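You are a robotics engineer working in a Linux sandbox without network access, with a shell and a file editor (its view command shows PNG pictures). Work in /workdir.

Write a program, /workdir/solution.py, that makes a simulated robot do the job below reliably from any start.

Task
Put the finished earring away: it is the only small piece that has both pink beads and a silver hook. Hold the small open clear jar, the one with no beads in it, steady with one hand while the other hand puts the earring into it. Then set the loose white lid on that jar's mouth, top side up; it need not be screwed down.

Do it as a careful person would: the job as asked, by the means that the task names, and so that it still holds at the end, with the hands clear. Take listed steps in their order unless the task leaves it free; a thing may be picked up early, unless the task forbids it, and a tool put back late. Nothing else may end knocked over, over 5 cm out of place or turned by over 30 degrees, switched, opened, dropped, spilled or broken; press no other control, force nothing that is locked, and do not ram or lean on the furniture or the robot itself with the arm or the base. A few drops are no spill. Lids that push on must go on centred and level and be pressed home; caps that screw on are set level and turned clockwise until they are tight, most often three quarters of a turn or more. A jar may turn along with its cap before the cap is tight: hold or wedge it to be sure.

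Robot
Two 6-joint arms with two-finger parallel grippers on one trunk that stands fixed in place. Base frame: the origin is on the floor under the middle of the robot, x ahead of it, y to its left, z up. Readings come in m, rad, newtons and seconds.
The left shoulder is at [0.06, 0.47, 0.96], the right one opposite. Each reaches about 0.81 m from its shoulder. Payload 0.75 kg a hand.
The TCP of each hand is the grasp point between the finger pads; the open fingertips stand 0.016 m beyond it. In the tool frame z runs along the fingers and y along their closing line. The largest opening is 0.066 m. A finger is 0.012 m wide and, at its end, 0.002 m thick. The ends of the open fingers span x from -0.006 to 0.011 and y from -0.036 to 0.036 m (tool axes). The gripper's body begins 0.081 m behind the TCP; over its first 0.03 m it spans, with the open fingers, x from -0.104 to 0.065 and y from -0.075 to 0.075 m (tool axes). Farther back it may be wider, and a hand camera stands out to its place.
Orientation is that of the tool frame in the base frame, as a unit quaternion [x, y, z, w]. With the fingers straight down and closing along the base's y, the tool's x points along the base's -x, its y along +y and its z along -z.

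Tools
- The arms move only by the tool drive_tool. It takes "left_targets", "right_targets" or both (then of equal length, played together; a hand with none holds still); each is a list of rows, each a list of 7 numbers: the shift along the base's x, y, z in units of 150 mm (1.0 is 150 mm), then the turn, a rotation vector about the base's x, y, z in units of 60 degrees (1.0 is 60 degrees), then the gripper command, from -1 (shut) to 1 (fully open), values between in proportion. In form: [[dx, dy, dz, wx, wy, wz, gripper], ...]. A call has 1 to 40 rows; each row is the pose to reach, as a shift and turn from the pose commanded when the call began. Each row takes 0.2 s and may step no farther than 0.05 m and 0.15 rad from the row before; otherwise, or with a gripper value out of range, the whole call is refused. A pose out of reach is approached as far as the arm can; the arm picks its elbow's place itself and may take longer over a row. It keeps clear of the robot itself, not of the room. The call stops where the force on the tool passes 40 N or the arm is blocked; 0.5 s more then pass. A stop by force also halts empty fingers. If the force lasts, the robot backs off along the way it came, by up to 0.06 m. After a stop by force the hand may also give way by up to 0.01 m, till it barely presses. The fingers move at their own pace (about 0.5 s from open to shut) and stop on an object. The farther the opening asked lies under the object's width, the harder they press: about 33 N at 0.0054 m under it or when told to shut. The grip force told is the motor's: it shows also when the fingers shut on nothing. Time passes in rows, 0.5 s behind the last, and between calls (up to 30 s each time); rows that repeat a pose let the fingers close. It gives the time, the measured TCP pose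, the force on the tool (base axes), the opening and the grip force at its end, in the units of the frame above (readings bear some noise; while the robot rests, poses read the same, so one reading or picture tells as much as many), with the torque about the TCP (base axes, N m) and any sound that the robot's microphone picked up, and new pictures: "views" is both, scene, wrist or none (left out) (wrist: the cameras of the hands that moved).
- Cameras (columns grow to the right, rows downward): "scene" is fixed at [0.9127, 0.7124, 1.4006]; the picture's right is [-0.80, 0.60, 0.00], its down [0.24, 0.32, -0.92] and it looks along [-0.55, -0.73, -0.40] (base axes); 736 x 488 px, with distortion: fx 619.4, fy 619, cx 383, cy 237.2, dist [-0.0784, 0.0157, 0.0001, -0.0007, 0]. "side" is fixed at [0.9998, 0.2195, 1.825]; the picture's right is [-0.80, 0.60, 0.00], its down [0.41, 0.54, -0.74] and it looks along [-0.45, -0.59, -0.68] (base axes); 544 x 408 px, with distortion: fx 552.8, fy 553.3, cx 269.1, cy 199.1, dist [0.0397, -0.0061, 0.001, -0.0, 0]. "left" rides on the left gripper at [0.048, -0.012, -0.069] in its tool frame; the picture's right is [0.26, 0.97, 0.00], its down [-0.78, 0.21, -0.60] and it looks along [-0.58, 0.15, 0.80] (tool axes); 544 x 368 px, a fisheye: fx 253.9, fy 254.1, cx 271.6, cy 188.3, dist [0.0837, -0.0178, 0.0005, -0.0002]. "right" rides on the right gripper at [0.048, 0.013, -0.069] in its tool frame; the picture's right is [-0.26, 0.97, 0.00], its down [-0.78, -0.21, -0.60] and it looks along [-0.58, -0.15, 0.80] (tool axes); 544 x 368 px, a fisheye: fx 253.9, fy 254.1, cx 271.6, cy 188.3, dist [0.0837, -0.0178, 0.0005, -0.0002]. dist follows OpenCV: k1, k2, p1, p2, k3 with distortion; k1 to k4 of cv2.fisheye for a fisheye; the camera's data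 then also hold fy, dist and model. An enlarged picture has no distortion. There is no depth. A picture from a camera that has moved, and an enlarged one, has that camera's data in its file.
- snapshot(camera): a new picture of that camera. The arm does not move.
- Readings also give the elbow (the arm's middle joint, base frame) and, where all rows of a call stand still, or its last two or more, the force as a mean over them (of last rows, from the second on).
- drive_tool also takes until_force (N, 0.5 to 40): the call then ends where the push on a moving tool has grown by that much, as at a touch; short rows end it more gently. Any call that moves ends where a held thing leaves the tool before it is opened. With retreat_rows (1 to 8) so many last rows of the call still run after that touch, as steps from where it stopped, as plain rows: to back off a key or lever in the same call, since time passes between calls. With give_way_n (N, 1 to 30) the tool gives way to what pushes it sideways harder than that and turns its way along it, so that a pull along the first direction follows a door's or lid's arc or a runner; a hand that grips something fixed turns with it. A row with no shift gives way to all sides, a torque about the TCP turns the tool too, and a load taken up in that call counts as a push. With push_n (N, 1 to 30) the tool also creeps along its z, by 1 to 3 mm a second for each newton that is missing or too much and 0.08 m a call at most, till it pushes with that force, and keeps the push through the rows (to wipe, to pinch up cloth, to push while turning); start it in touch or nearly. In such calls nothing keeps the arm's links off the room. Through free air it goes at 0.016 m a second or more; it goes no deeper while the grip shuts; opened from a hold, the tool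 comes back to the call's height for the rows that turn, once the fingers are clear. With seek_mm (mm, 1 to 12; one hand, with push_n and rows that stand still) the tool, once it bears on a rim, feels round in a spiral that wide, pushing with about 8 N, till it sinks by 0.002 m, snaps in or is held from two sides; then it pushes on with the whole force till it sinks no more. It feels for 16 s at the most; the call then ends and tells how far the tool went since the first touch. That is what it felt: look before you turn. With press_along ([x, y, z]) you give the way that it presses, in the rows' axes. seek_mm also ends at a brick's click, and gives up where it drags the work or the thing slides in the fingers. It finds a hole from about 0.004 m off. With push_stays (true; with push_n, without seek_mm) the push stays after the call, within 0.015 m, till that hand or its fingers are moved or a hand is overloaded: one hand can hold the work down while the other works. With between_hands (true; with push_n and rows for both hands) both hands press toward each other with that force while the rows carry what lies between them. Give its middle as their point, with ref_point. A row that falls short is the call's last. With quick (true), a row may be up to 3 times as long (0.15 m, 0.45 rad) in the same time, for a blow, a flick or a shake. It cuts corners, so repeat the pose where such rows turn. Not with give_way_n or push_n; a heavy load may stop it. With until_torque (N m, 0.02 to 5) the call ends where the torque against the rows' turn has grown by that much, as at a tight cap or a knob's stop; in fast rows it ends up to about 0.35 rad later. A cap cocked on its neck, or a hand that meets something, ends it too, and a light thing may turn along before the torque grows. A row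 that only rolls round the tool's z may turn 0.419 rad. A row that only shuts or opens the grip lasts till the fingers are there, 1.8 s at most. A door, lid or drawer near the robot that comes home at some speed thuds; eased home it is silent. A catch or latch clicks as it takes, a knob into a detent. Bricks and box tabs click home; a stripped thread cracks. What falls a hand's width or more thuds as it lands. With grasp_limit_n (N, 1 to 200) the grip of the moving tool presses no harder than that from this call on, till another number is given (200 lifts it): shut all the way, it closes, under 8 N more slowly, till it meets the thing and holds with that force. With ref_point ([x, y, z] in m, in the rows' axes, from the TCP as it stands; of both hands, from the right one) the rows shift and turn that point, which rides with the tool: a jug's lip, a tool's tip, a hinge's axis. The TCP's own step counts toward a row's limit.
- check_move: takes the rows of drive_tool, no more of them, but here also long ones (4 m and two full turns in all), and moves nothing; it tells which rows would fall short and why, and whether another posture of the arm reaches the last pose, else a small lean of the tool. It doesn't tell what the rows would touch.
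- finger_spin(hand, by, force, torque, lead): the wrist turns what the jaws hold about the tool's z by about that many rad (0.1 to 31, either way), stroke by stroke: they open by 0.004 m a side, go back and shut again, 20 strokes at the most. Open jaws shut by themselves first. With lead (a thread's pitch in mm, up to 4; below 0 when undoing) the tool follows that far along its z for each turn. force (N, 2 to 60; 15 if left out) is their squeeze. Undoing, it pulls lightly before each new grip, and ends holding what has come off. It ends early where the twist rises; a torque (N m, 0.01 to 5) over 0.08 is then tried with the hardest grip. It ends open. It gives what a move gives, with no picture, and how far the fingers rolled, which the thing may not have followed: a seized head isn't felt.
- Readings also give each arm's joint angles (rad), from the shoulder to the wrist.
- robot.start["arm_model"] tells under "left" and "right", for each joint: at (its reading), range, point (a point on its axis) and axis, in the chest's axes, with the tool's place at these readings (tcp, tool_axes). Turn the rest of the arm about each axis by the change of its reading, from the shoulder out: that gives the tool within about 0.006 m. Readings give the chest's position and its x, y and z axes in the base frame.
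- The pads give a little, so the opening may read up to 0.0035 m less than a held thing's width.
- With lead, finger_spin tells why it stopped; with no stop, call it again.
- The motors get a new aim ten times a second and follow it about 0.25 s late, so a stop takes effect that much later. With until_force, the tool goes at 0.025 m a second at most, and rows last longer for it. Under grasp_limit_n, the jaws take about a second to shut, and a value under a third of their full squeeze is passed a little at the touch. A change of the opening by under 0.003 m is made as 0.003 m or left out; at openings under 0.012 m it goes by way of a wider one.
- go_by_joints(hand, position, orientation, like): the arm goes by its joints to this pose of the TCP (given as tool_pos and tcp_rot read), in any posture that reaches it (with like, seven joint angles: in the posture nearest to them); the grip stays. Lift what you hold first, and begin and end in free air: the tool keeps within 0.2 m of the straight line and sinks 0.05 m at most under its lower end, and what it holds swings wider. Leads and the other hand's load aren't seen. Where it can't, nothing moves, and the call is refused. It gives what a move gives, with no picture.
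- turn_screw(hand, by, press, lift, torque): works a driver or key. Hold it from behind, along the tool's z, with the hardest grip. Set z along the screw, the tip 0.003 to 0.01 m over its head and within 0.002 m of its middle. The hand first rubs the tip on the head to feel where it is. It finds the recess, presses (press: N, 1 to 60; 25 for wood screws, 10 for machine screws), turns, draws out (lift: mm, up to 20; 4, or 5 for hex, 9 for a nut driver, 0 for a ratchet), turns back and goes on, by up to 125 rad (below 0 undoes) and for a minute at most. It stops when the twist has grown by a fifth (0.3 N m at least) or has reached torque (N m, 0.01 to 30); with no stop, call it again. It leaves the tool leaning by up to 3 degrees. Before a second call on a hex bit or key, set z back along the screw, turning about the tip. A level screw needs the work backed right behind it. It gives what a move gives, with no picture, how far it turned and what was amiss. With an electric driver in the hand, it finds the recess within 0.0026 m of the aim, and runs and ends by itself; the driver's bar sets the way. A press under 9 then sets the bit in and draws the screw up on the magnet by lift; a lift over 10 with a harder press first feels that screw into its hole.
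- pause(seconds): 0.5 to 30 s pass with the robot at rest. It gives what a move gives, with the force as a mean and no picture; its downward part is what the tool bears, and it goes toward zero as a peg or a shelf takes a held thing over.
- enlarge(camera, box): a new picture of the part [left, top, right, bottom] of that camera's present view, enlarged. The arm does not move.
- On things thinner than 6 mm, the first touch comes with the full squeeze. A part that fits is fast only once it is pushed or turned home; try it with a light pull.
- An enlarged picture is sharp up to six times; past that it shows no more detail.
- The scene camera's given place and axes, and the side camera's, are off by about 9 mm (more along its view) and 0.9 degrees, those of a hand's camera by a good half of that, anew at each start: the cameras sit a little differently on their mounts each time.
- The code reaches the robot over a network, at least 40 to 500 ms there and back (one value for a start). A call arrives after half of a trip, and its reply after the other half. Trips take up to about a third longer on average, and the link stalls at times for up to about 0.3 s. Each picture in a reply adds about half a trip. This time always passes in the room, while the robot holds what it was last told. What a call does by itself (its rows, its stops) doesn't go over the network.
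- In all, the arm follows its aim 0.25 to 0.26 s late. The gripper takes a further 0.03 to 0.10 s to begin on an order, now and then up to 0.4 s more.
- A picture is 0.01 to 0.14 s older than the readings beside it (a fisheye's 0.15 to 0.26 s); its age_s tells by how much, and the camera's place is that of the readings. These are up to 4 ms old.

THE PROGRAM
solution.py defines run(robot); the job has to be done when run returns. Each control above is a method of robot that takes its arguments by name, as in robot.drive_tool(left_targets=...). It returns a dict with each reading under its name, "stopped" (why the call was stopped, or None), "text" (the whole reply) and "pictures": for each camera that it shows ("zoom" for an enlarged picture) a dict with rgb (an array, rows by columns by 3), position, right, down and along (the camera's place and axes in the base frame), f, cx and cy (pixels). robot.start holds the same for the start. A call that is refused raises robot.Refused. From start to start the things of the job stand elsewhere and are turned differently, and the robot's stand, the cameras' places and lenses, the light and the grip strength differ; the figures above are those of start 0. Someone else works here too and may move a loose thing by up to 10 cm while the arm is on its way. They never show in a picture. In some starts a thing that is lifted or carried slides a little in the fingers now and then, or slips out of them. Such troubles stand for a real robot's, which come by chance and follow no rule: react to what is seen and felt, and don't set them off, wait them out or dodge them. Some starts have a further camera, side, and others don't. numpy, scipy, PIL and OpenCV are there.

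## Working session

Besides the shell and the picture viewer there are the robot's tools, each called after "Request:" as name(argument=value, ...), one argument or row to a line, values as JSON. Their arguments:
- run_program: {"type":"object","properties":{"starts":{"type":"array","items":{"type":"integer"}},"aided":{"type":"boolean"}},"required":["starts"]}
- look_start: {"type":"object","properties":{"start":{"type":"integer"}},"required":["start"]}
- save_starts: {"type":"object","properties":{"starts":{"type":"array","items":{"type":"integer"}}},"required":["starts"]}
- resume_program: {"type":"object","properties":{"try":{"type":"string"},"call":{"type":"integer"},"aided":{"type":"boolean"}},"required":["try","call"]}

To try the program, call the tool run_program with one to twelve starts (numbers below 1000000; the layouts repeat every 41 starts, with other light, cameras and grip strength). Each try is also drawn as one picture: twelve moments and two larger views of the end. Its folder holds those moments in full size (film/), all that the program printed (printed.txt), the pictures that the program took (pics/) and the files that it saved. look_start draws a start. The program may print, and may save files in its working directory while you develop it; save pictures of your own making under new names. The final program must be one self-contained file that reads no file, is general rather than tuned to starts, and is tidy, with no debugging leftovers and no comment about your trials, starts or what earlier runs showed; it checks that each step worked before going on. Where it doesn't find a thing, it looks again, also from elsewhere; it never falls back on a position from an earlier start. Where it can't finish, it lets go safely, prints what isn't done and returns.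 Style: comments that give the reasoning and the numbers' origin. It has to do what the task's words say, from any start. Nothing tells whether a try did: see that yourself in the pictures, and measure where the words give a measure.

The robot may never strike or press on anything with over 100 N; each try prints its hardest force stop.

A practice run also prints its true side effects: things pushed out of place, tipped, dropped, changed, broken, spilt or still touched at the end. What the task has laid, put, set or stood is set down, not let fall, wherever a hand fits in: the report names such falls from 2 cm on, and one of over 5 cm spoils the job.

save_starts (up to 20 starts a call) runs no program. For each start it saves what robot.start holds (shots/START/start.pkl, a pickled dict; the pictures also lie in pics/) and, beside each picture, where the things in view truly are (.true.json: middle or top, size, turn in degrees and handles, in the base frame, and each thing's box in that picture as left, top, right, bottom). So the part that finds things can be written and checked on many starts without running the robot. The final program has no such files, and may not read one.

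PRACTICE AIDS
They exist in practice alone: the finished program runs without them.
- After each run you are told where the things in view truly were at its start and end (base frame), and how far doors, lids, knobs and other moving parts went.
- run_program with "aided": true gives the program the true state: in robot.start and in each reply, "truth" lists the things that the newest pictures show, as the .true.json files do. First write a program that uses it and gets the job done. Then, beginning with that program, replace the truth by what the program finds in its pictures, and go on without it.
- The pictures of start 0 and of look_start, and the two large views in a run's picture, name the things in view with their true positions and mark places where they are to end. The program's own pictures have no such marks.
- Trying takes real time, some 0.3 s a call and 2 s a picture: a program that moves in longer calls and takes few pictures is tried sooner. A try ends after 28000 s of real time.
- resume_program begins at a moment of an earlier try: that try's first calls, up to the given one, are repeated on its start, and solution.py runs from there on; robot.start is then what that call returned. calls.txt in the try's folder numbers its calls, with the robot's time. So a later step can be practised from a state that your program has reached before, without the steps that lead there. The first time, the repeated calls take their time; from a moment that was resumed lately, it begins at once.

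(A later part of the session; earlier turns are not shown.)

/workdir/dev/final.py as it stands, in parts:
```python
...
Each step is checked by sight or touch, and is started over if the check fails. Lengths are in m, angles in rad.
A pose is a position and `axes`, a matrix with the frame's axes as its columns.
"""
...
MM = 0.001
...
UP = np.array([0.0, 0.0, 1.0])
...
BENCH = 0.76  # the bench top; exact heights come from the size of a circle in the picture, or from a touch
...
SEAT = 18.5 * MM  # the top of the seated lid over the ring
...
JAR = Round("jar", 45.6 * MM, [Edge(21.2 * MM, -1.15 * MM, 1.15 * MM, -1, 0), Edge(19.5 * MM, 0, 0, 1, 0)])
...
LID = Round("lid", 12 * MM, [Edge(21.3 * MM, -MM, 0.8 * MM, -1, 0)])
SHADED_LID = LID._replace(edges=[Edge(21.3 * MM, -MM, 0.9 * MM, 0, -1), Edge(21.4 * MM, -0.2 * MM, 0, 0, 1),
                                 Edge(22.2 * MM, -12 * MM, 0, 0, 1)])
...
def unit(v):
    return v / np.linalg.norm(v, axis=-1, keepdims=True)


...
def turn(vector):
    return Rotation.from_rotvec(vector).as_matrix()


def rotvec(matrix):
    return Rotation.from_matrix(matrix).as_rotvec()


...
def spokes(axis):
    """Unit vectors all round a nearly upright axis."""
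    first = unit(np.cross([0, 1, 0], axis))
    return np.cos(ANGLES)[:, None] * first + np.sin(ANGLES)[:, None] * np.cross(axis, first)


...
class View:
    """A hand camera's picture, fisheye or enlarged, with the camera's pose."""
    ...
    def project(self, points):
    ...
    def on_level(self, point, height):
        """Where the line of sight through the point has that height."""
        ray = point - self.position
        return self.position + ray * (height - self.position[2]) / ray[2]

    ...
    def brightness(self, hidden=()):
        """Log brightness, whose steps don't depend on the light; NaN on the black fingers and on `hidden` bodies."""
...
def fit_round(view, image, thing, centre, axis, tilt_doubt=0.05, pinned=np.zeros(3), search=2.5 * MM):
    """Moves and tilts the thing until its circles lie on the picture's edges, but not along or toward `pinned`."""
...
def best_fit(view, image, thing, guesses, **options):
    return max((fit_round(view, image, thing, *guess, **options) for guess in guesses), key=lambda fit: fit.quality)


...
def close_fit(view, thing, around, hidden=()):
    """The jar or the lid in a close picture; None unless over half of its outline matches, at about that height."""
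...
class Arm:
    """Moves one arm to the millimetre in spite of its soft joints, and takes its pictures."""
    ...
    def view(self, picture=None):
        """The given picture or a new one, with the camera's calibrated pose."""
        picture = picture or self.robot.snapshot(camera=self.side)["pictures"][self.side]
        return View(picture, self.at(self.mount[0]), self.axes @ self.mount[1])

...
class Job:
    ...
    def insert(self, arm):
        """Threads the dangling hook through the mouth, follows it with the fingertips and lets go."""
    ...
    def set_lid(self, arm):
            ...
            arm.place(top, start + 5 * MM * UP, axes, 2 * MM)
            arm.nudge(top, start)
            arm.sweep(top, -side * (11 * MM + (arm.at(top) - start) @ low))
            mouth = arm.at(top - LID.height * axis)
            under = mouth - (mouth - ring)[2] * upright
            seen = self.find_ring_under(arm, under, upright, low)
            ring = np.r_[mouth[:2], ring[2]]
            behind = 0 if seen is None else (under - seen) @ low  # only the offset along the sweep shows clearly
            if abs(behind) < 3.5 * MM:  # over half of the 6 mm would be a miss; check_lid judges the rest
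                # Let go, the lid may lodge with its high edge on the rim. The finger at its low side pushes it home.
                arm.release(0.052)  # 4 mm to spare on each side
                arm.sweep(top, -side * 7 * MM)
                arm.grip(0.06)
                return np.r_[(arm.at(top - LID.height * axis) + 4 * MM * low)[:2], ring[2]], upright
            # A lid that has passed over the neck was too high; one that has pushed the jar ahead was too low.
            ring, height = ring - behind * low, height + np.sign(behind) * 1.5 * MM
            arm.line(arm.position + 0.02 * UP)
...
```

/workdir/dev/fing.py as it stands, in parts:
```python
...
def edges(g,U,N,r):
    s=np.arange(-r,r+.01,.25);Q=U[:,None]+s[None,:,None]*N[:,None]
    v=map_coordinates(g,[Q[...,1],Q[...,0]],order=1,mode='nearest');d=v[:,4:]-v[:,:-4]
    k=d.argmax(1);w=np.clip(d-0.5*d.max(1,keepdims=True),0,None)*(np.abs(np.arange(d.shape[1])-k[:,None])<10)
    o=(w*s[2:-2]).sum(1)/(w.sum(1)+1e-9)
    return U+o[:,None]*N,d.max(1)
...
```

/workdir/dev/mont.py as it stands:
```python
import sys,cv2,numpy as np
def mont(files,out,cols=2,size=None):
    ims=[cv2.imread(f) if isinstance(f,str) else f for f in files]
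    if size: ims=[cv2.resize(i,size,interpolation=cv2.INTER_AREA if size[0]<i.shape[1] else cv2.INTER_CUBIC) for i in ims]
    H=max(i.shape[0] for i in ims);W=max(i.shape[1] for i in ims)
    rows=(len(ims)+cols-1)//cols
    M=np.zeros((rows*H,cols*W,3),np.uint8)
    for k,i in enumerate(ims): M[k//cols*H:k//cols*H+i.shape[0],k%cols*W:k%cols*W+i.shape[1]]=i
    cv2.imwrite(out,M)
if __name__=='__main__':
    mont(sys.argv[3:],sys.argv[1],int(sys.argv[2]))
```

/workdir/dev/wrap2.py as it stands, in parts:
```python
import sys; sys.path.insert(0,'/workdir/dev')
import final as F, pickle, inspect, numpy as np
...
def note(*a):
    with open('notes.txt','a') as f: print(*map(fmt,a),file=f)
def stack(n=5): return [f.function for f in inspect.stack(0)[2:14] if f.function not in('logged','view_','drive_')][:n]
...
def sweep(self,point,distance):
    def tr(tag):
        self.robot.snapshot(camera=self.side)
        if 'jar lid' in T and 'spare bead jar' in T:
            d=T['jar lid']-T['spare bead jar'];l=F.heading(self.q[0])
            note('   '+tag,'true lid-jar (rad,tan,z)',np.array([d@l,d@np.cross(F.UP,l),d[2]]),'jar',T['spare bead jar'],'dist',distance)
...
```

View /tmp/m3.png

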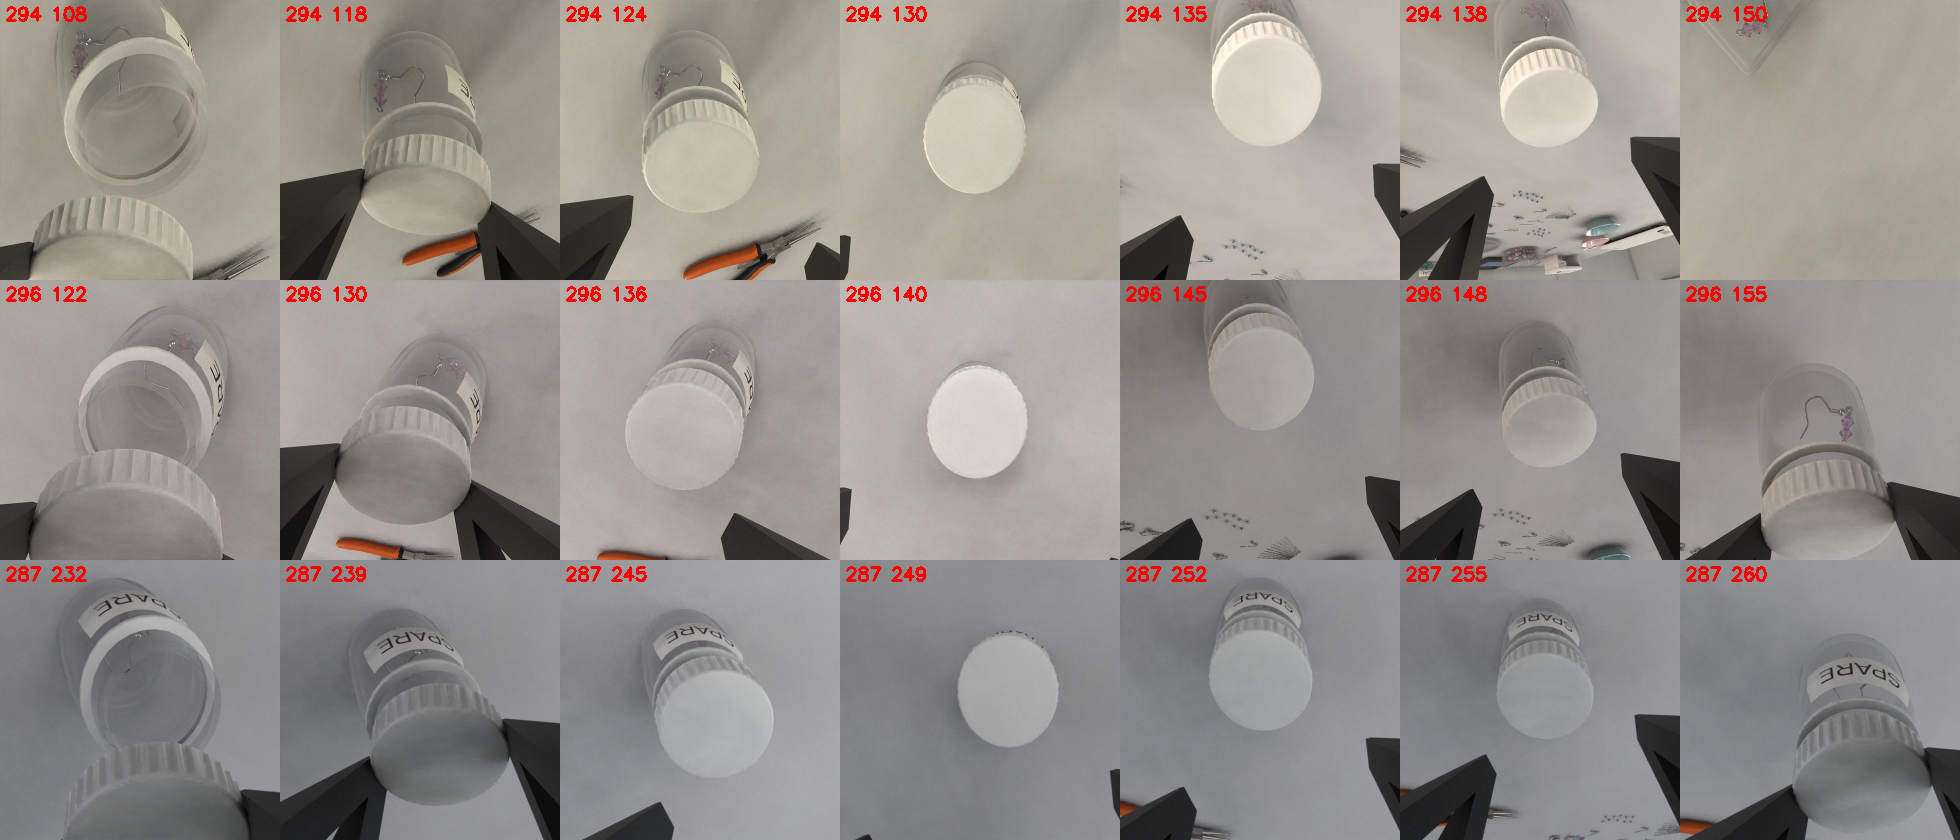

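```bash
cd /workdir && grep -l "lid is not seated" runs/05[3-9]_*/printed.txt; cat > /tmp/c.py <<'E'
import sys,glob,re; sys.path.insert(0,'/workdir/dev')
from final import *
import pickle
np.set_printoptions(precision=1,suppress=True,linewidth=200)
D=[]
for f in sorted(glob.glob('/workdir/runs/*/rec.pkl')):
    try: R=pickle.load(open(f,'rb'))
    except Exception as e: continue
    try: seats=[l for l in open(f.replace('rec.pkl','notes.txt')) if 'seat at' in l]
    except: continue
    C=[r for r in R if isinstance(r,dict) and 'check_lid' in r.get('stack',[])]
    if not C: continue
    if len(seats)!=len(C): print(f,'mismatch',len(seats),len(C)); continue
    for r,l in zip(C,seats):
        x=np.array([float(v) for v in re.findall(r'-?\d+\.?\d*',l)])/1000
        t=r['truth']
        D.append(dict(name=f.split('/')[-2],picture=r['picture'],position=r['position'],axes=r['axes'],seat=x[:3],upright=unit(x[3:6]),d=(t['jar lid']-t['spare bead jar'])*1000))
pickle.dump(D,open('/workdir/dev/checks.pkl','wb'))
print(len(D))
for d in D:
    v=View(d['picture'],d['position'],d['axes']);seat,upright=d['seat'],d['upright']
    tilts = 0.2 * np.array([[0, 0, 0], [1, 0, 0], [-1, 0, 0], [0, 1, 0], [0, -1, 0]])
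    guesses = [(seat + height * UP, turn(tilt) @ upright) for height in (0, 4 * MM) for tilt in tilts]
    fit = best_fit(v, v.brightness(), SHADED_LID, guesses, tilt_doubt=0.2, search=3.5 * MM)
    highest = ((fit.centre + 21 * MM * spokes(fit.axis) - seat) @ upright).max()
    print(d['name'],d['d'],'q %.2f hi %.1f h %.1f tilt %.1f'%(fit.quality,highest*1000,(fit.centre-seat)@upright*1000,np.degrees(np.arccos(fit.axis@upright))))
E
python /tmp/c.py
```

```text
runs/058_start287/printed.txt
runs/059_start294/printed.txt
runs/059_start296/printed.txt
/workdir/runs/035_start22/rec.pkl mismatch 0 1
/workdir/runs/035_start37/rec.pkl mismatch 0 1
/workdir/runs/035_start9/rec.pkl mismatch 0 1
/workdir/runs/036_start0/rec.pkl mismatch 0 1
/workdir/runs/036_start4/rec.pkl mismatch 0 1
/workdir/runs/037_start1/rec.pkl mismatch 0 2
/workdir/runs/037_start11/rec.pkl mismatch 0 1
/workdir/runs/037_start12/rec.pkl mismatch 0 1
/workdir/runs/037_start3/rec.pkl mismatch 0 1
/workdir/runs/037_start6/rec.pkl mismatch 0 1
/workdir/runs/037_start8/rec.pkl mismatch 0 1
/workdir/runs/037_start9/rec.pkl mismatch 0 1
/workdir/runs/040_start5/rec.pkl mismatch 0 1
/workdir/runs/040_start7/rec.pkl mismatch 0 1
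/workdir/runs/041_start13/rec.pkl mismatch 0 1
/workdir/runs/041_start14/rec.pkl mismatch 0 1
/workdir/runs/041_start15/rec.pkl mismatch 0 1
/workdir/runs/041_start16/rec.pkl mismatch 0 1
/workdir/runs/041_start17/rec.pkl mismatch 0 1
/workdir/runs/041_start20/rec.pkl mismatch 0 1
/workdir/runs/041_start21/rec.pkl mismatch 0 1
/workdir/runs/042_start18/rec.pkl mismatch 0 1
/workdir/runs/042_start19/rec.pkl mismatch 0 1
/workdir/runs/042_start22/rec.pkl mismatch 0 1
/workdir/runs/042_start23/rec.pkl mismatch 0 1
/workdir/runs/042_start24/rec.pkl mismatch 0 1
/workdir/runs/042_start25/rec.pkl mismatch 0 1
/workdir/runs/042_start26/rec.pkl mismatch 0 1
/workdir/runs/042_start27/rec.pkl mismatch 0 1
/workdir/runs/042_start28/rec.pkl mismatch 0 1
/workdir/runs/042_start29/rec.pkl mismatch 0 1
/workdir/runs/043_start30/rec.pkl mismatch 0 1
/workdir/runs/043_start31/rec.pkl mismatch 0 1
/workdir/runs/043_start32/rec.pkl mismatch 0 1
/workdir/runs/043_start33/rec.pkl mismatch 0 1
/workdir/runs/043_start34/rec.pkl mismatch 0 1
/workdir/runs/043_start35/rec.pkl mismatch 0 1
/workdir/runs/043_start36/rec.pkl mismatch 0 1
/workdir/runs/043_start37/rec.pkl mismatch 0 1
/workdir/runs/043_start38/rec.pkl mismatch 0 1
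/workdir/runs/043_start39/rec.pkl mismatch 0 1
/workdir/runs/043_start40/rec.pkl mismatch 0 1
/workdir/runs/043_start41/rec.pkl mismatch 0 1
44
044_start10 [ 0.  0. 29.] q 0.70 hi 0.6 h -0.8 tilt 3.9
044_start3 [ 0.  0. 29.] q 0.87 hi -0.8 h -1.1 tilt 0.6
044_start35 [ 0.  0. 29.] q 0.72 hi -0.1 h -0.4 tilt 0.7
044_start41 [ 0.  0. 29.] q 0.62 hi 1.5 h -0.2 tilt 4.8
046_start124 [ 0.  0. 29.] q 0.69 hi -0.8 h -1.1 tilt 0.9
046_start128 [ 0.  0. 29.] q 0.76 hi -0.6 h -1.3 tilt 2.1
047_start124 [ 0.  0. 29.] q 0.65 hi 1.4 h 0.3 tilt 2.9
047_start128 [ 0.  0. 29.] q 0.77 hi 0.7 h 0.1 tilt 1.5
047_start131 [ 0.  0. 29.] q 0.83 hi 0.0 h -0.4 tilt 1.2
047_start17 [ 0.  0. 29.] q 0.65 hi 0.5 h -0.5 tilt 2.8
047_start22 [ 0.  0. 29.] q 0.82 hi -0.2 h -0.4 tilt 0.5
047_start41 [ 0.  0. 29.] q 0.67 hi 1.3 h -0.3 tilt 4.5
049_start124 [ 0.  0. 29.] q 0.71 hi 0.7 h -0.2 tilt 2.2
049_start126 [ 0.  0. 29.] q 0.88 hi 0.0 h -0.0 tilt 0.1
049_start131 [ 0.  0. 29.] q 0.80 hi 0.9 h 0.1 tilt 2.1
049_start17 [ 0.  0. 29.] q 0.69 hi -0.6 h -1.3 tilt 1.9
049_start22 [ 0.  0. 29.] q 0.83 hi -1.6 h -1.7 tilt 0.3
049_start3 [ 0.  0. 29.] q 0.85 hi -0.7 h -0.9 tilt 0.5
050_start124 [ 0.  0. 29.] q 0.75 hi -0.6 h -0.7 tilt 0.3
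050_start126 [ 0.  0. 29.] q 0.88 hi -0.8 h -0.9 tilt 0.3
050_start17 [ 0.  0. 29.] q 0.71 hi 0.1 h -0.6 tilt 1.8
050_start22 [ 0.  0. 29.] q 0.84 hi -0.6 h -0.7 tilt 0.4
051_start0 [ 0.  0. 29.] q 0.66 hi 0.6 h -0.9 tilt 4.2
051_start131 [ 0.  0. 29.] q 0.86 hi 1.2 h 0.4 tilt 2.1
051_start3 [ 0.  0. 29.] q 0.87 hi 0.5 h 0.1 tilt 1.0
052_start124 [-4.  0. 32.] q 0.84 hi 7.4 h 2.5 tilt 13.5
052_start124 [ 0.  0. 29.] q 0.83 hi -0.5 h -0.6 tilt 0.3
052_start126 [ 0.  0. 29.] q 0.85 hi -0.5 h -0.7 tilt 0.5
052_start17 [-2.  0. 32.] q 0.79 hi 6.4 h 1.8 tilt 12.6
052_start22 [-162.  136.   -7.] q 0.45 hi 3.6 h -0.2 tilt 10.5
055_start276 [ 0.  0. 29.] q 0.84 hi -0.5 h -0.6 tilt 0.3
056_start258 [ 0.  0. 29.] q 0.71 hi -0.8 h -1.0 tilt 0.7
056_start261 [ 0.  0. 29.] q 0.75 hi 0.1 h -0.1 tilt 0.5
056_start264 [ 0.  0. 29.] q 0.75 hi -0.2 h -0.5 tilt 0.8
056_start267 [ 0.  0. 29.] q 0.75 hi -0.5 h -0.7 tilt 0.6
056_start276 [ 0.  0. 29.] q 0.86 hi 0.5 h 0.2 tilt 0.7
057_start123 [ 0.  0. 29.] q 0.66 hi 0.2 h -1.2 tilt 3.8
057_start259 [ 0.  0. 29.] q 0.71 hi -0.6 h -0.8 tilt 0.4
057_start262 [ 0.  0. 29.] q 0.87 hi 0.5 h 0.2 tilt 0.7
057_start265 [ 0.  0. 29.] q 0.74 hi -1.3 h -1.7 tilt 1.2
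057_start267 [ 0.  0. 29.] q 0.74 hi -0.1 h -0.3 tilt 0.7
057_start270 [ 0.  0. 29.] q 0.71 hi 0.2 h 0.1 tilt 0.4
057_start276 [ 0.  0. 29.] q 0.75 hi 0.4 h -0.4 tilt 2.2
057_start82 [ 0.  0. 29.] q 0.62 hi 3.2 h 0.8 tilt 6.5
```

Request:
save_starts(
  starts=[287,294,296],
)

```text
shots/287: start.pkl, pics/000_scene.true.json, pics/000_right.true.json, pics/000_left.true.json, pics/000_side.true.json
shots/294: start.pkl, pics/000_scene.true.json, pics/000_right.true.json, pics/000_left.true.json, pics/000_side.true.json
shots/296: start.pkl, pics/000_scene.true.json, pics/000_right.true.json, pics/000_left.true.json, pics/000_side.true.json
```

```bash
cd /workdir && cat > dev/replay2.py <<'E'
import sys; sys.path.insert(0,'/workdir/dev')
from final import *
import pickle,json,types
np.set_printoptions(precision=1,suppress=True,linewidth=200)
def pose(p): return np.array(p['position']),turn(rotvec(np.transpose([p[k] for k in('right','down','along')])))
def getter(run,side):
    """zoom pictures of an unaided run with the calibrated camera pose (needs shots/START)"""
    st=pickle.load(open(f'/workdir/shots/{run.split("start")[1]}/start.pkl','rb'))
    arm=Arm(types.SimpleNamespace(start=st),side)
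    v0=arm.view(arm.first_picture);gp,ga=pose(arm.first_picture)
    def get(n):
        p=json.load(open(f'/workdir/runs/{run}/pics/{n:03d}_zoom.json'));p['rgb']=cv2.imread(f'/workdir/runs/{run}/pics/{n:03d}_zoom.png')[...,::-1]
        cp,ca=pose(p);M=ca@ga.T
        v=View(p,cp+M@(v0.position-gp),M@v0.axes);v.picture=p;return v
    return get
def centre_ray(v): return v.axes@np.r_[(np.array(v.grey.shape[::-1])/2-v.centre)/v.f,1]
E
cat > /tmp/c2.py <<'E'
import sys; sys.path.insert(0,'/workdir/dev')
from replay2 import *
from mont import mont
ims=[];out=[]
for run,side,n,m in (('059_start294','left',124,108),('059_start296','left',136,122),('058_start287','right',245,232)):
    get=getter(run,side);v=get(n);w=get(m)
    print(run,v.position*1000)
    g=w.on_level(w.position+centre_ray(w),BENCH+JAR.height)
    ring=close_fit(w,JAR,g);print(' ring',ring.centre*1000,ring.axis*100,ring.quality)
    upright=ring.axis
    seat=v.on_level(v.position+centre_ray(v),ring.centre[2]+SEAT)
    print(' seat',seat*1000)
    image=v.brightness()
    tilts = 0.2 * np.array([[0, 0, 0], [1, 0, 0], [-1, 0, 0], [0, 1, 0], [0, -1, 0]])
    guesses = [(seat + height * UP, turn(tilt) @ upright) for height in (0, 4 * MM) for tilt in tilts]
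    def show(tag,fit):
        highest = ((fit.centre + 21 * MM * spokes(fit.axis) - seat) @ upright).max()
        print('  ',tag,(fit.centre-seat)*1000,'q %.2f hi %.1f h %.1f tilt %.1f'%(fit.quality,highest*1000,(fit.centre-seat)@upright*1000,np.degrees(np.arccos(fit.axis@upright))))
        im=np.ascontiguousarray(v.picture['rgb'][...,::-1]).copy()
        for e in SHADED_LID.edges:
            for p in v.project(fit.centre+e.radius*spokes(fit.axis)+e.height*fit.axis): cv2.circle(im,tuple(int(x) for x in p),1,(0,0,255),-1)
        ims.append(im)
    show('now ',best_fit(v, image, SHADED_LID, guesses, tilt_doubt=0.2, search=3.5 * MM))
    guesses=[(seat+np.array([x,y,0])*MM,upright) for x in range(-9,10,3) for y in range(-9,10,3)]
    show('grid',best_fit(v, image, SHADED_LID, guesses, tilt_doubt=0.2, search=3.5 * MM))
    out.append(dict(name=run,picture=v.picture,position=v.position,axes=v.axes,seat=seat,upright=upright,d=np.array([0,0,29.])))
pickle.dump(out,open('/workdir/dev/checks2.pkl','wb'))
mont(ims[0::2]+ims[1::2],'/tmp/m4.png',3)
E
python /tmp/c2.py
```

```text
059_start294 [292.4  84.7 921.3]
 ring [347.7  33.2 806.1] [ 1.8 -3.8 99.9] 0.9125039647638561
 seat [344.9  43.8 824.6]
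   now  [ 2.  -2.2  5.2] q 0.51 hi 10.9 h 5.3 tilt 15.3
   grid [ 7.  -7.  -0.7] q 0.69 hi 5.1 h -0.3 tilt 14.9
059_start296 [306.  107.7 924.1]
 ring [360.5  64.1 804.9] [-4.3 -1.7 99.9] 0.7381910543264978
 seat [349.   68.5 823.4]
   now  [-0.8 -1.4  8.3] q 0.52 hi 15.4 h 8.3 tilt 19.6
   grid [ 2.1 -8.3  0.9] q 0.79 hi 5.3 h 1.0 tilt 11.8
058_start287 [ 401.6 -572.2  935.8]
 ring [ 471.2 -601.6  809.3] [ -1.8  -2.6 100. ] 0.795409921322198
 seat [ 458.9 -589.2  827.8]
   now  [-3.8  0.1 14.1] q 0.48 hi 25.2 h 14.1 tilt 31.8
   grid [  3.3   0.4 -21.4] q 0.52 hi -14.1 h -21.4 tilt 20.4
```

View /tmp/m4.png

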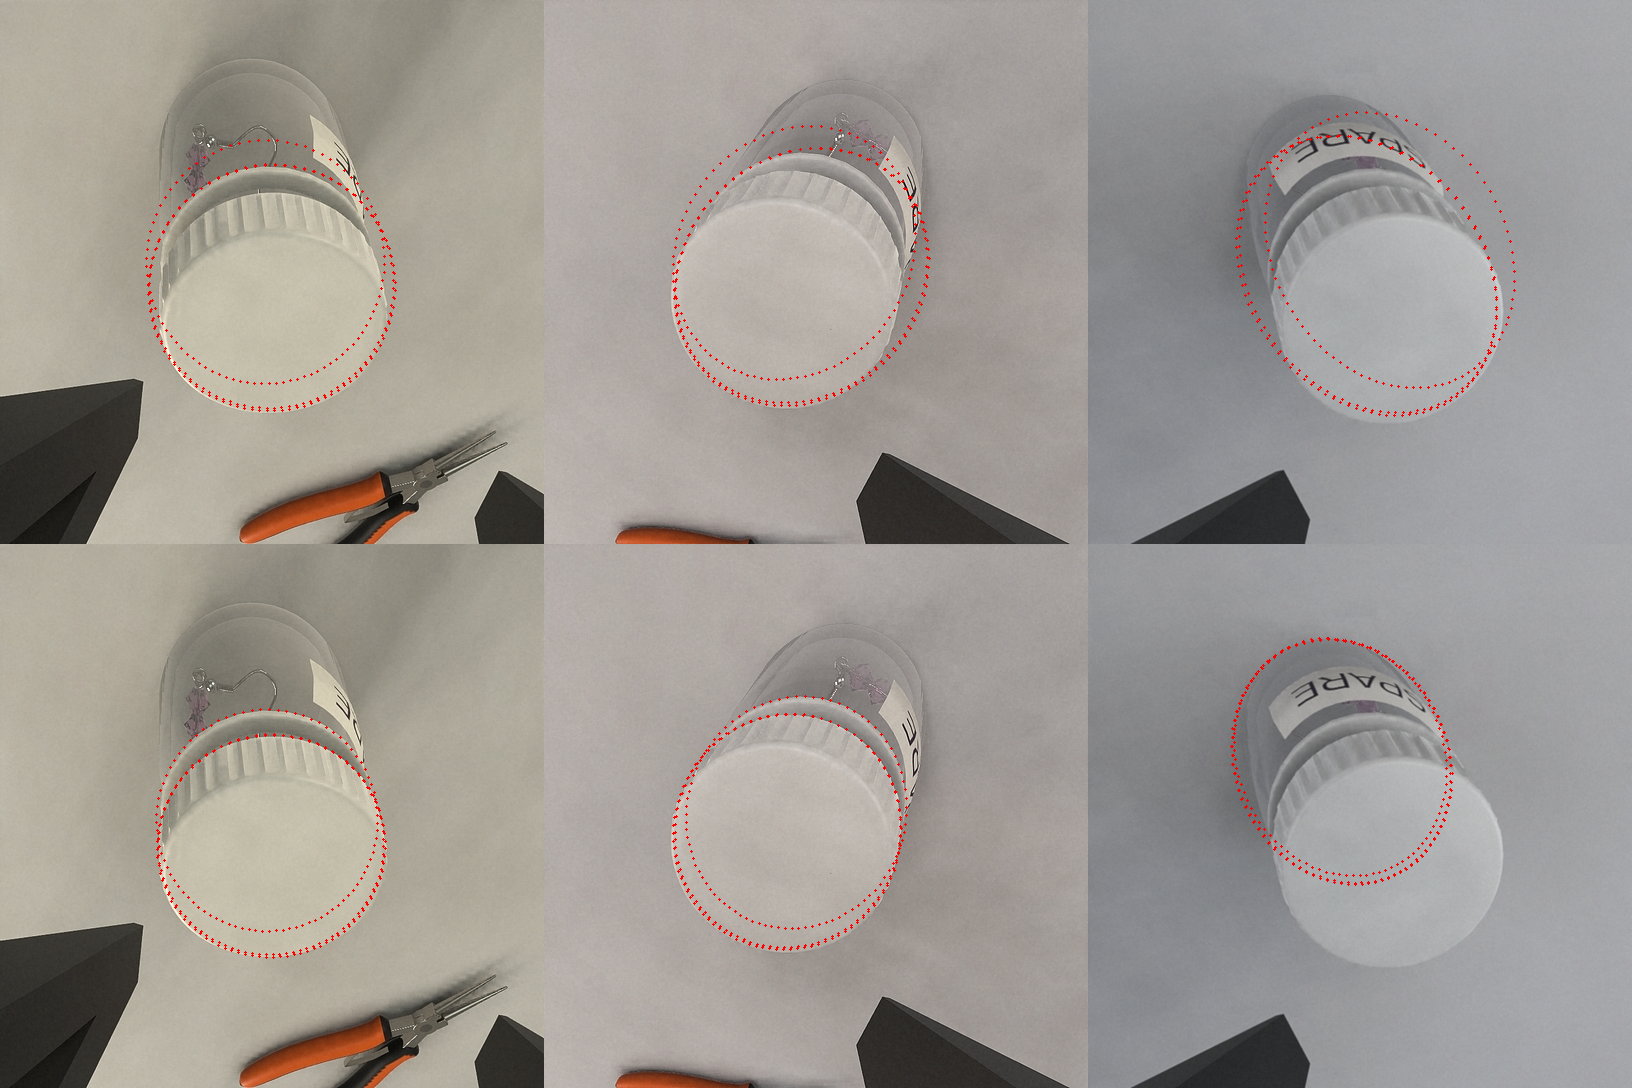

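```bash
cd /workdir && cat > /tmp/c3.py <<'E'
import sys,glob; sys.path.insert(0,'/workdir/dev')
from replay2 import *
# older recordings: seat from the noted place, the jar's axis from the last open-jar picture
D=[]
for f in sorted(glob.glob('/workdir/runs/*/rec.pkl')):
    n=f.split('/')[-2]
    if not '035'<=n<'044': continue
    R=pickle.load(open(f,'rb'))
    for i,r in enumerate(R):
        if 'check_lid' not in r.get('stack',[]): continue
        w=[x for x in R[:i] if 'measure_round' in x['stack'] and x['side']==r['side']][-1]
        wv=View(w['picture'],w['position'],w['axes'])
        ring=close_fit(wv,JAR,w['place']['jar'])
        if not ring: print(n,'no ring');continue
        t=r['truth']
        seat=r['place']['lid']+0.04*(UP-ring.axis)
        D.append(dict(name=n,picture=r['picture'],position=r['position'],axes=r['axes'],seat=seat,upright=ring.axis,d=(t['jar lid']-t['spare bead jar'])*1000))
pickle.dump(D,open('/workdir/dev/checks0.pkl','wb'))
print(len(D),[(d['name'],d['d']) for d in D if abs(d['d'][2]-29)>.5 or np.hypot(*d['d'][:2])>1.2])
E
python /tmp/c3.py
cat > /tmp/c4.py <<'E'
import sys,glob,time; sys.path.insert(0,'/workdir/dev')
from replay2 import *
D=sum((pickle.load(open(f'/workdir/dev/checks{k}.pkl','rb')) for k in('0','','2')),[])
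CLOSED=LID._replace(edges=SHADED_LID.edges+[JAR.edges[0]._replace(height=JAR.edges[0].height-SEAT,sign=0,half=1)])
rows=[]
t0=time.process_time()
for d in D:
    v=View(d['picture'],d['position'],d['axes']);seat,upright=d['seat'],d['upright'];im=v.brightness()
    R=12 if d['name'][:3] in('058','059') else 4
    guesses=[(seat+np.array([x,y,0])*MM,upright) for x in range(-R,R+1,4) for y in range(-R,R+1,4)]
    fit=best_fit(v,im,CLOSED,guesses,tilt_doubt=0.02)
    ok=abs(d['d'][2]-29)<.5 and np.hypot(*d['d'][:2])<1.2
    rows.append((ok,fit.quality,d['name'],d['d'],(fit.centre-seat)*1000,np.degrees(np.arccos(fit.axis@upright))))
print((time.process_time()-t0)/len(D))
rows.sort(key=lambda r:(r[0],r[1]))
for r in [r for r in rows if not r[0]]+[r for r in rows if r[0]][:12]+[r for r in rows if r[2][:3] in('058','059')]: print(r[0],'%.2f'%r[1],*r[2:5],'%.1f'%r[5])
S=[r for r in rows if r[0] and r[2][:3]<'058']
print(np.percentile([r[1] for r in S],[0,5,25,50,100])*100,np.percentile([np.hypot(*r[4][:2]) for r in S],[50,90,100]),np.percentile([r[4][2] for r in S],[0,50,100]),np.percentile([r[5] for r in S],[50,90,100]))
E
python /tmp/c4.py
```

```text
035_start22 no ring
035_start37 no ring
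035_start9 no ring
036_start0 no ring
036_start4 no ring
037_start1 no ring
037_start11 no ring
037_start12 no ring
037_start3 no ring
037_start6 no ring
037_start8 no ring
037_start9 no ring
32 [('043_start35', array([ 2.,  1., 32.]))]
0.8305639087088609
False 0.45 052_start22 [-162.  136.   -7.] [0.8 4.7 5.6] 0.1
False 0.47 052_start124 [-4.  0. 32.] [ 3.  -0.1 -0.4] 11.3
False 0.49 043_start35 [ 2.  1. 32.] [0.7 0.9 3.9] 0.3
False 0.69 052_start17 [-2.  0. 32.] [2.5 2.7 1.8] 11.3
True 0.43 037_start1 [ 0.  0. 29.] [ 3.7 -5.5  1.2] 0.3
True 0.59 058_start287 [ 0.  0. 29.] [10.  -1.8  2.4] 7.1
True 0.65 040_start5 [ 0.  0. 29.] [ 0.4 -0.1 -0.9] 1.1
True 0.66 041_start13 [ 0.  0. 29.] [ 0.1  0.  -0.7] 0.6
True 0.66 049_start124 [ 0.  0. 29.] [ 1.6 -0.4 -1.3] 0.4
True 0.68 046_start124 [ 0.  0. 29.] [ 1.  -0.6 -1.1] 0.6
True 0.68 047_start124 [ 0.  0. 29.] [ 0.2  0.1 -0.9] 0.2
True 0.69 056_start258 [ 0.  0. 29.] [-0.2 -1.  -0.9] 0.6
True 0.69 043_start31 [ 0.  0. 29.] [ 0.4  1.6 -0.2] 0.2
True 0.70 050_start17 [ 0.  0. 29.] [ 5.3  2.2 -0.8] 1.1
True 0.70 059_start294 [ 0.  0. 29.] [ 11.6 -10.9  -1.9] 0.4
True 0.71 042_start19 [ 0.  0. 29.] [-0.1  0.4 -1.5] 1.3
True 0.59 058_start287 [ 0.  0. 29.] [10.  -1.8  2.4] 7.1
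True 0.70 059_start294 [ 0.  0. 29.] [ 11.6 -10.9  -1.9] 0.4
True 0.73 059_start296 [ 0.  0. 29.] [  5.5 -12.   -0.7] 0.2
[42.9 67.4 71.2 76.2 91.5] [1.3 3.4 6.8] [-1.9 -0.7  1.2] [0.5 1.  1.5]
```

```bash
cd /workdir && cat > /tmp/c5.py <<'E'
import sys,glob,time; sys.path.insert(0,'/workdir/dev')
from replay2 import *
D=sum((pickle.load(open(f'/workdir/dev/checks{k}.pkl','rb')) for k in('','2')),[])
for d in D[-14:]:
    v=View(d['picture'],d['position'],d['axes']);p=d['picture']
    print(d['name'],p['rgb'].shape[:2],p['f'],p['cx'],p['cy'],v.project(d['seat']),'dist %.0f'%(1000*np.linalg.norm(d['seat']-v.position)))
E
python /tmp/c5.py
```

```text
056_start264 (544, 544) 617.6 291.5 561.5 [277.4 291.3] dist 126
056_start267 (544, 544) 506.4 321.3 480.1 [286.3 244.9] dist 105
056_start276 (544, 544) 576.3 374.8 544.3 [296.  290.1] dist 121
057_start123 (544, 544) 562.3 361.1 530.3 [293.  303.7] dist 118
057_start259 (544, 544) 584.0 334.0 542.1 [286.4 281.4] dist 121
057_start262 (544, 544) 545.6 338.6 512.5 [287.9 253.2] dist 113
057_start265 (544, 544) 585.5 303.2 537.4 [280.4 314.6] dist 120
057_start267 (544, 544) 515.6 333.2 487.8 [288.1 246.7] dist 107
057_start270 (544, 544) 535.6 134.6 521.5 [240.4 288.1] dist 115
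057_start276 (544, 544) 606.4 192.6 563.5 [256.3 281.8] dist 126
057_start82 (544, 544) 622.0 340.3 573.9 [287.7 315. ] dist 130
059_start294 (544, 544) 613.3 310.4 542.0 [272. 272.] dist 117
059_start296 (544, 544) 568.2 133.5 546.8 [272. 272.] dist 116
058_start287 (544, 544) 608.1 412.2 573.5 [272. 272.] dist 124
```

```bash
cd /workdir && cat > /tmp/c6.py <<'E'
import sys,glob,time; sys.path.insert(0,'/workdir/dev')
from replay2 import *
D=pickle.load(open('/workdir/dev/checks2.pkl','rb'))
for d,px in zip(D,((280,305),(240,300),(300,305))):
    v=View(d['picture'],d['position'],d['axes'])
    d['seat']=v.on_level(v.position+v.axes@np.r_[(np.array(px)-v.centre)/v.f,1],d['seat'][2])
pickle.dump(D,open('/workdir/dev/checks2.pkl','wb'))
E
python /tmp/c6.py
cat > /tmp/c4.py <<'E'
import sys,glob,time; sys.path.insert(0,'/workdir/dev')
from replay2 import *
from mont import mont
D=sum((pickle.load(open(f'/workdir/dev/checks{k}.pkl','rb')) for k in('0','','2')),[])
CLOSED=LID._replace(edges=SHADED_LID.edges+[JAR.edges[0]._replace(height=JAR.edges[0].height-SEAT,sign=0,half=1)])
rows=[]
for d in D:
    v=View(d['picture'],d['position'],d['axes']);seat,upright=d['seat'],d['upright'];im=v.brightness()
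    fits=[fit_round(v,im,CLOSED,seat+np.array([x,y,0])*MM,upright,tilt_doubt=0.002) for x in (-4,0,4) for y in (-4,0,4)]
    fit=max(fits,key=lambda f:f.quality)
    ok=abs(d['d'][2]-29)<.5 and np.hypot(*d['d'][:2])<1.2
    rows.append((ok,fit.quality,d['name'],d['d'],(fit.centre-seat)*1000,np.degrees(np.arccos(fit.axis@upright)),v,fit,d))
rows.sort(key=lambda r:(r[0],r[1]))
ims=[]
for r in [r for r in rows if not r[0]]+[r for r in rows if r[0]][:5]+[r for r in rows if r[2][:3] in('058','059')]:
    print(r[0],'%.2f'%r[1],*r[2:5],'%.1f'%r[5]);v,fit,d=r[6:]
    im=np.ascontiguousarray(d['picture']['rgb'][...,::-1]).copy()
    near=np.where(spokes(fit.axis)@unit(v.position-fit.centre)>0.2,1,-1)
    for e in CLOSED.edges:
        for p in v.project(fit.centre+e.radius*spokes(fit.axis)+e.height*fit.axis)[near*e.half>=0]: cv2.circle(im,tuple(int(x) for x in p),1,(0,0,255),-1)
    im=im[90:470,90:470].copy();cv2.putText(im,r[2]+' %.2f'%r[1],(5,20),0,.6,(0,0,255),2);ims.append(im)
mont(ims,'/tmp/m4.png',4)
S=[r for r in rows if r[0]]
print(len(S),np.percentile([r[1] for r in S],[0,5,25,50,100])*100,np.percentile([np.hypot(*r[4][:2]) for r in S],[50,90,100]),np.percentile([r[4][2] for r in S],[0,50,100]),np.percentile([r[5] for r in S],[50,90,100]))
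E
python /tmp/c4.py
```

```text
False 0.41 052_start124 [-4.  0. 32.] [ 4.1 -1.6 -3.1] 0.0
False 0.42 052_start17 [-2.  0. 32.] [3.4 2.6 1.7] 0.0
False 0.48 052_start22 [-162.  136.   -7.] [-1.4 -0.5 -4.9] 0.0
False 0.49 043_start35 [ 2.  1. 32.] [0.5 0.8 3.9] 0.0
True 0.41 037_start1 [ 0.  0. 29.] [ 7.7 -1.3 -7.5] 0.0
True 0.45 059_start294 [ 0.  0. 29.] [ 1.8 -2.6  3.7] 0.0
True 0.52 058_start287 [ 0.  0. 29.] [  6.5  -2.4 -13.7] 0.0
True 0.63 049_start124 [ 0.  0. 29.] [ 1.5 -0.4 -1.2] 0.0
True 0.65 043_start38 [ 0.  0. 29.] [ 0.4 -1.  -0.7] 0.0
True 0.45 059_start294 [ 0.  0. 29.] [ 1.8 -2.6  3.7] 0.0
True 0.52 058_start287 [ 0.  0. 29.] [  6.5  -2.4 -13.7] 0.0
True 0.74 059_start296 [ 0.  0. 29.] [ 3.3 -4.3 -0.7] 0.0
75 [40.6 64.3 70.4 74.4 91.5] [1.4 4.2 7.8] [-13.7  -0.5   3.7] [0.  0.  0.1]
```

View /tmp/m4.png

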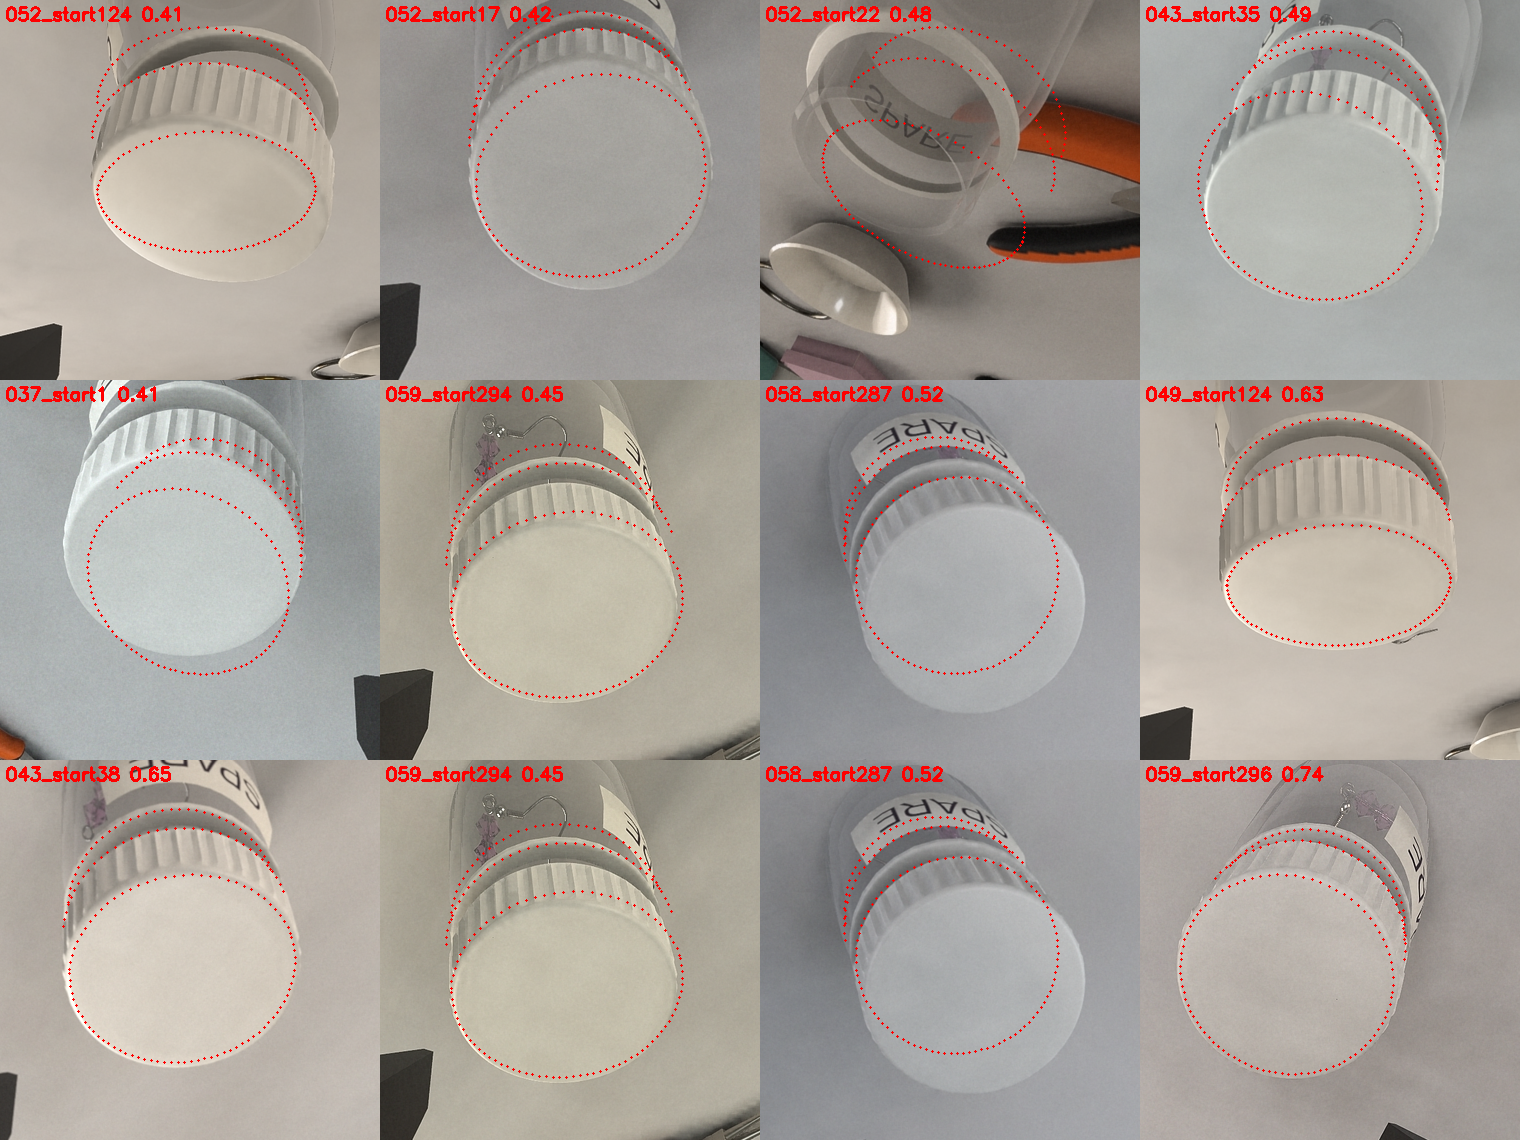

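```bash
cd /workdir && cat > /tmp/c7.py <<'E'
import sys,glob,time; sys.path.insert(0,'/workdir/dev')
from replay2 import *
from mont import mont
from multiprocessing import Pool
D=sum((pickle.load(open(f'/workdir/dev/checks{k}.pkl','rb')) for k in('0','','2')),[])
CLOSED=LID._replace(edges=SHADED_LID.edges+[JAR.edges[0]._replace(height=JAR.edges[0].height-SEAT,sign=0,half=1)])
def one(d):
    v=View(d['picture'],d['position'],d['axes']);seat,upright=d['seat'],d['upright'];im=v.brightness()
    fits=[fit_round(v,im,CLOSED,seat+np.array([x,y,0])*MM,upright,tilt_doubt=0.002) for x in range(-15,16,3) for y in range(-15,16,3) if np.hypot(x,y)<16]
    ok=abs(d['d'][2]-29)<.5 and np.hypot(*d['d'][:2])<1.2
    good=[f for f in fits if abs((f.centre-seat)@upright)<4*MM]
    fit=max(good,key=lambda f:f.quality)
    n=sum(f.quality>0.58 for f in good)
    wrong=max([f.quality for f in good if np.linalg.norm(f.centre-fit.centre)>4*MM],default=0)
    return ok,fit.quality,d['name'],n,wrong,max(f.quality for f in fits),(fit.centre-seat)*1000
with Pool(2) as p: rows=p.map(one,D)
rows.sort(key=lambda r:(r[0],r[1]))
for r in [r for r in rows if not r[0]]+[r for r in rows if r[0]][:6]+[r for r in rows if r[2][:3] in('058','059') or r[2]=='037_start1']:
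    print(r[0],'%.2f'%r[1],r[2],'n',r[3],'wrong %.2f all %.2f'%r[4:6],r[6])
S=[r for r in rows if r[0]]
print(len(S),np.percentile([r[1] for r in S],[0,5,25,50,100])*100,'n',np.percentile([r[3] for r in S],[0,10,50]),'wrong',np.percentile([r[4] for r in S],[50,90,100])*100,np.percentile([r[6][2] for r in S],[0,50,100]))
E
time python /tmp/c7.py
```

```text
False 0.42 052_start124 n 0 wrong 0.41 all 0.43 [5.4 3.6 3.3]
False 0.46 052_start22 n 0 wrong 0.46 all 0.48 [16.9 -8.9 -4.5]
False 0.48 043_start35 n 0 wrong 0.44 all 0.48 [0.9 1.  3.9]
False 0.53 052_start17 n 0 wrong 0.45 all 0.53 [ 8.   0.6 -1.2]
True 0.50 037_start1 n 0 wrong 0.48 all 0.52 [  2.5 -10.4  -4.9]
True 0.64 049_start124 n 4 wrong 0.44 all 0.64 [ 1.5 -0.4 -1.2]
True 0.65 046_start124 n 7 wrong 0.37 all 0.65 [ 1.  -0.6 -1. ]
True 0.65 043_start38 n 5 wrong 0.44 all 0.65 [ 0.4 -1.  -0.7]
True 0.65 044_start35 n 5 wrong 0.40 all 0.65 [ 3.4  2.5 -0.2]
True 0.66 041_start17 n 6 wrong 0.43 all 0.66 [ 0.1 -1.2 -1.2]
True 0.50 037_start1 n 0 wrong 0.48 all 0.52 [  2.5 -10.4  -4.9]
True 0.70 058_start287 n 4 wrong 0.41 all 0.70 [ 6.5 -2.5 -0.2]
True 0.73 059_start294 n 7 wrong 0.40 all 0.73 [ 5.9 -6.9 -1.9]
True 0.74 059_start296 n 5 wrong 0.46 all 0.74 [ 3.3 -4.3 -0.7]
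75 [49.7 64.8 71.  74.1 91.5] n [0. 4. 6.] wrong [43.8 49.4 55.6] [-4.9 -0.5  1.1]
real	4m46.752s
user	9m18.750s
sys	0m0.416s
```

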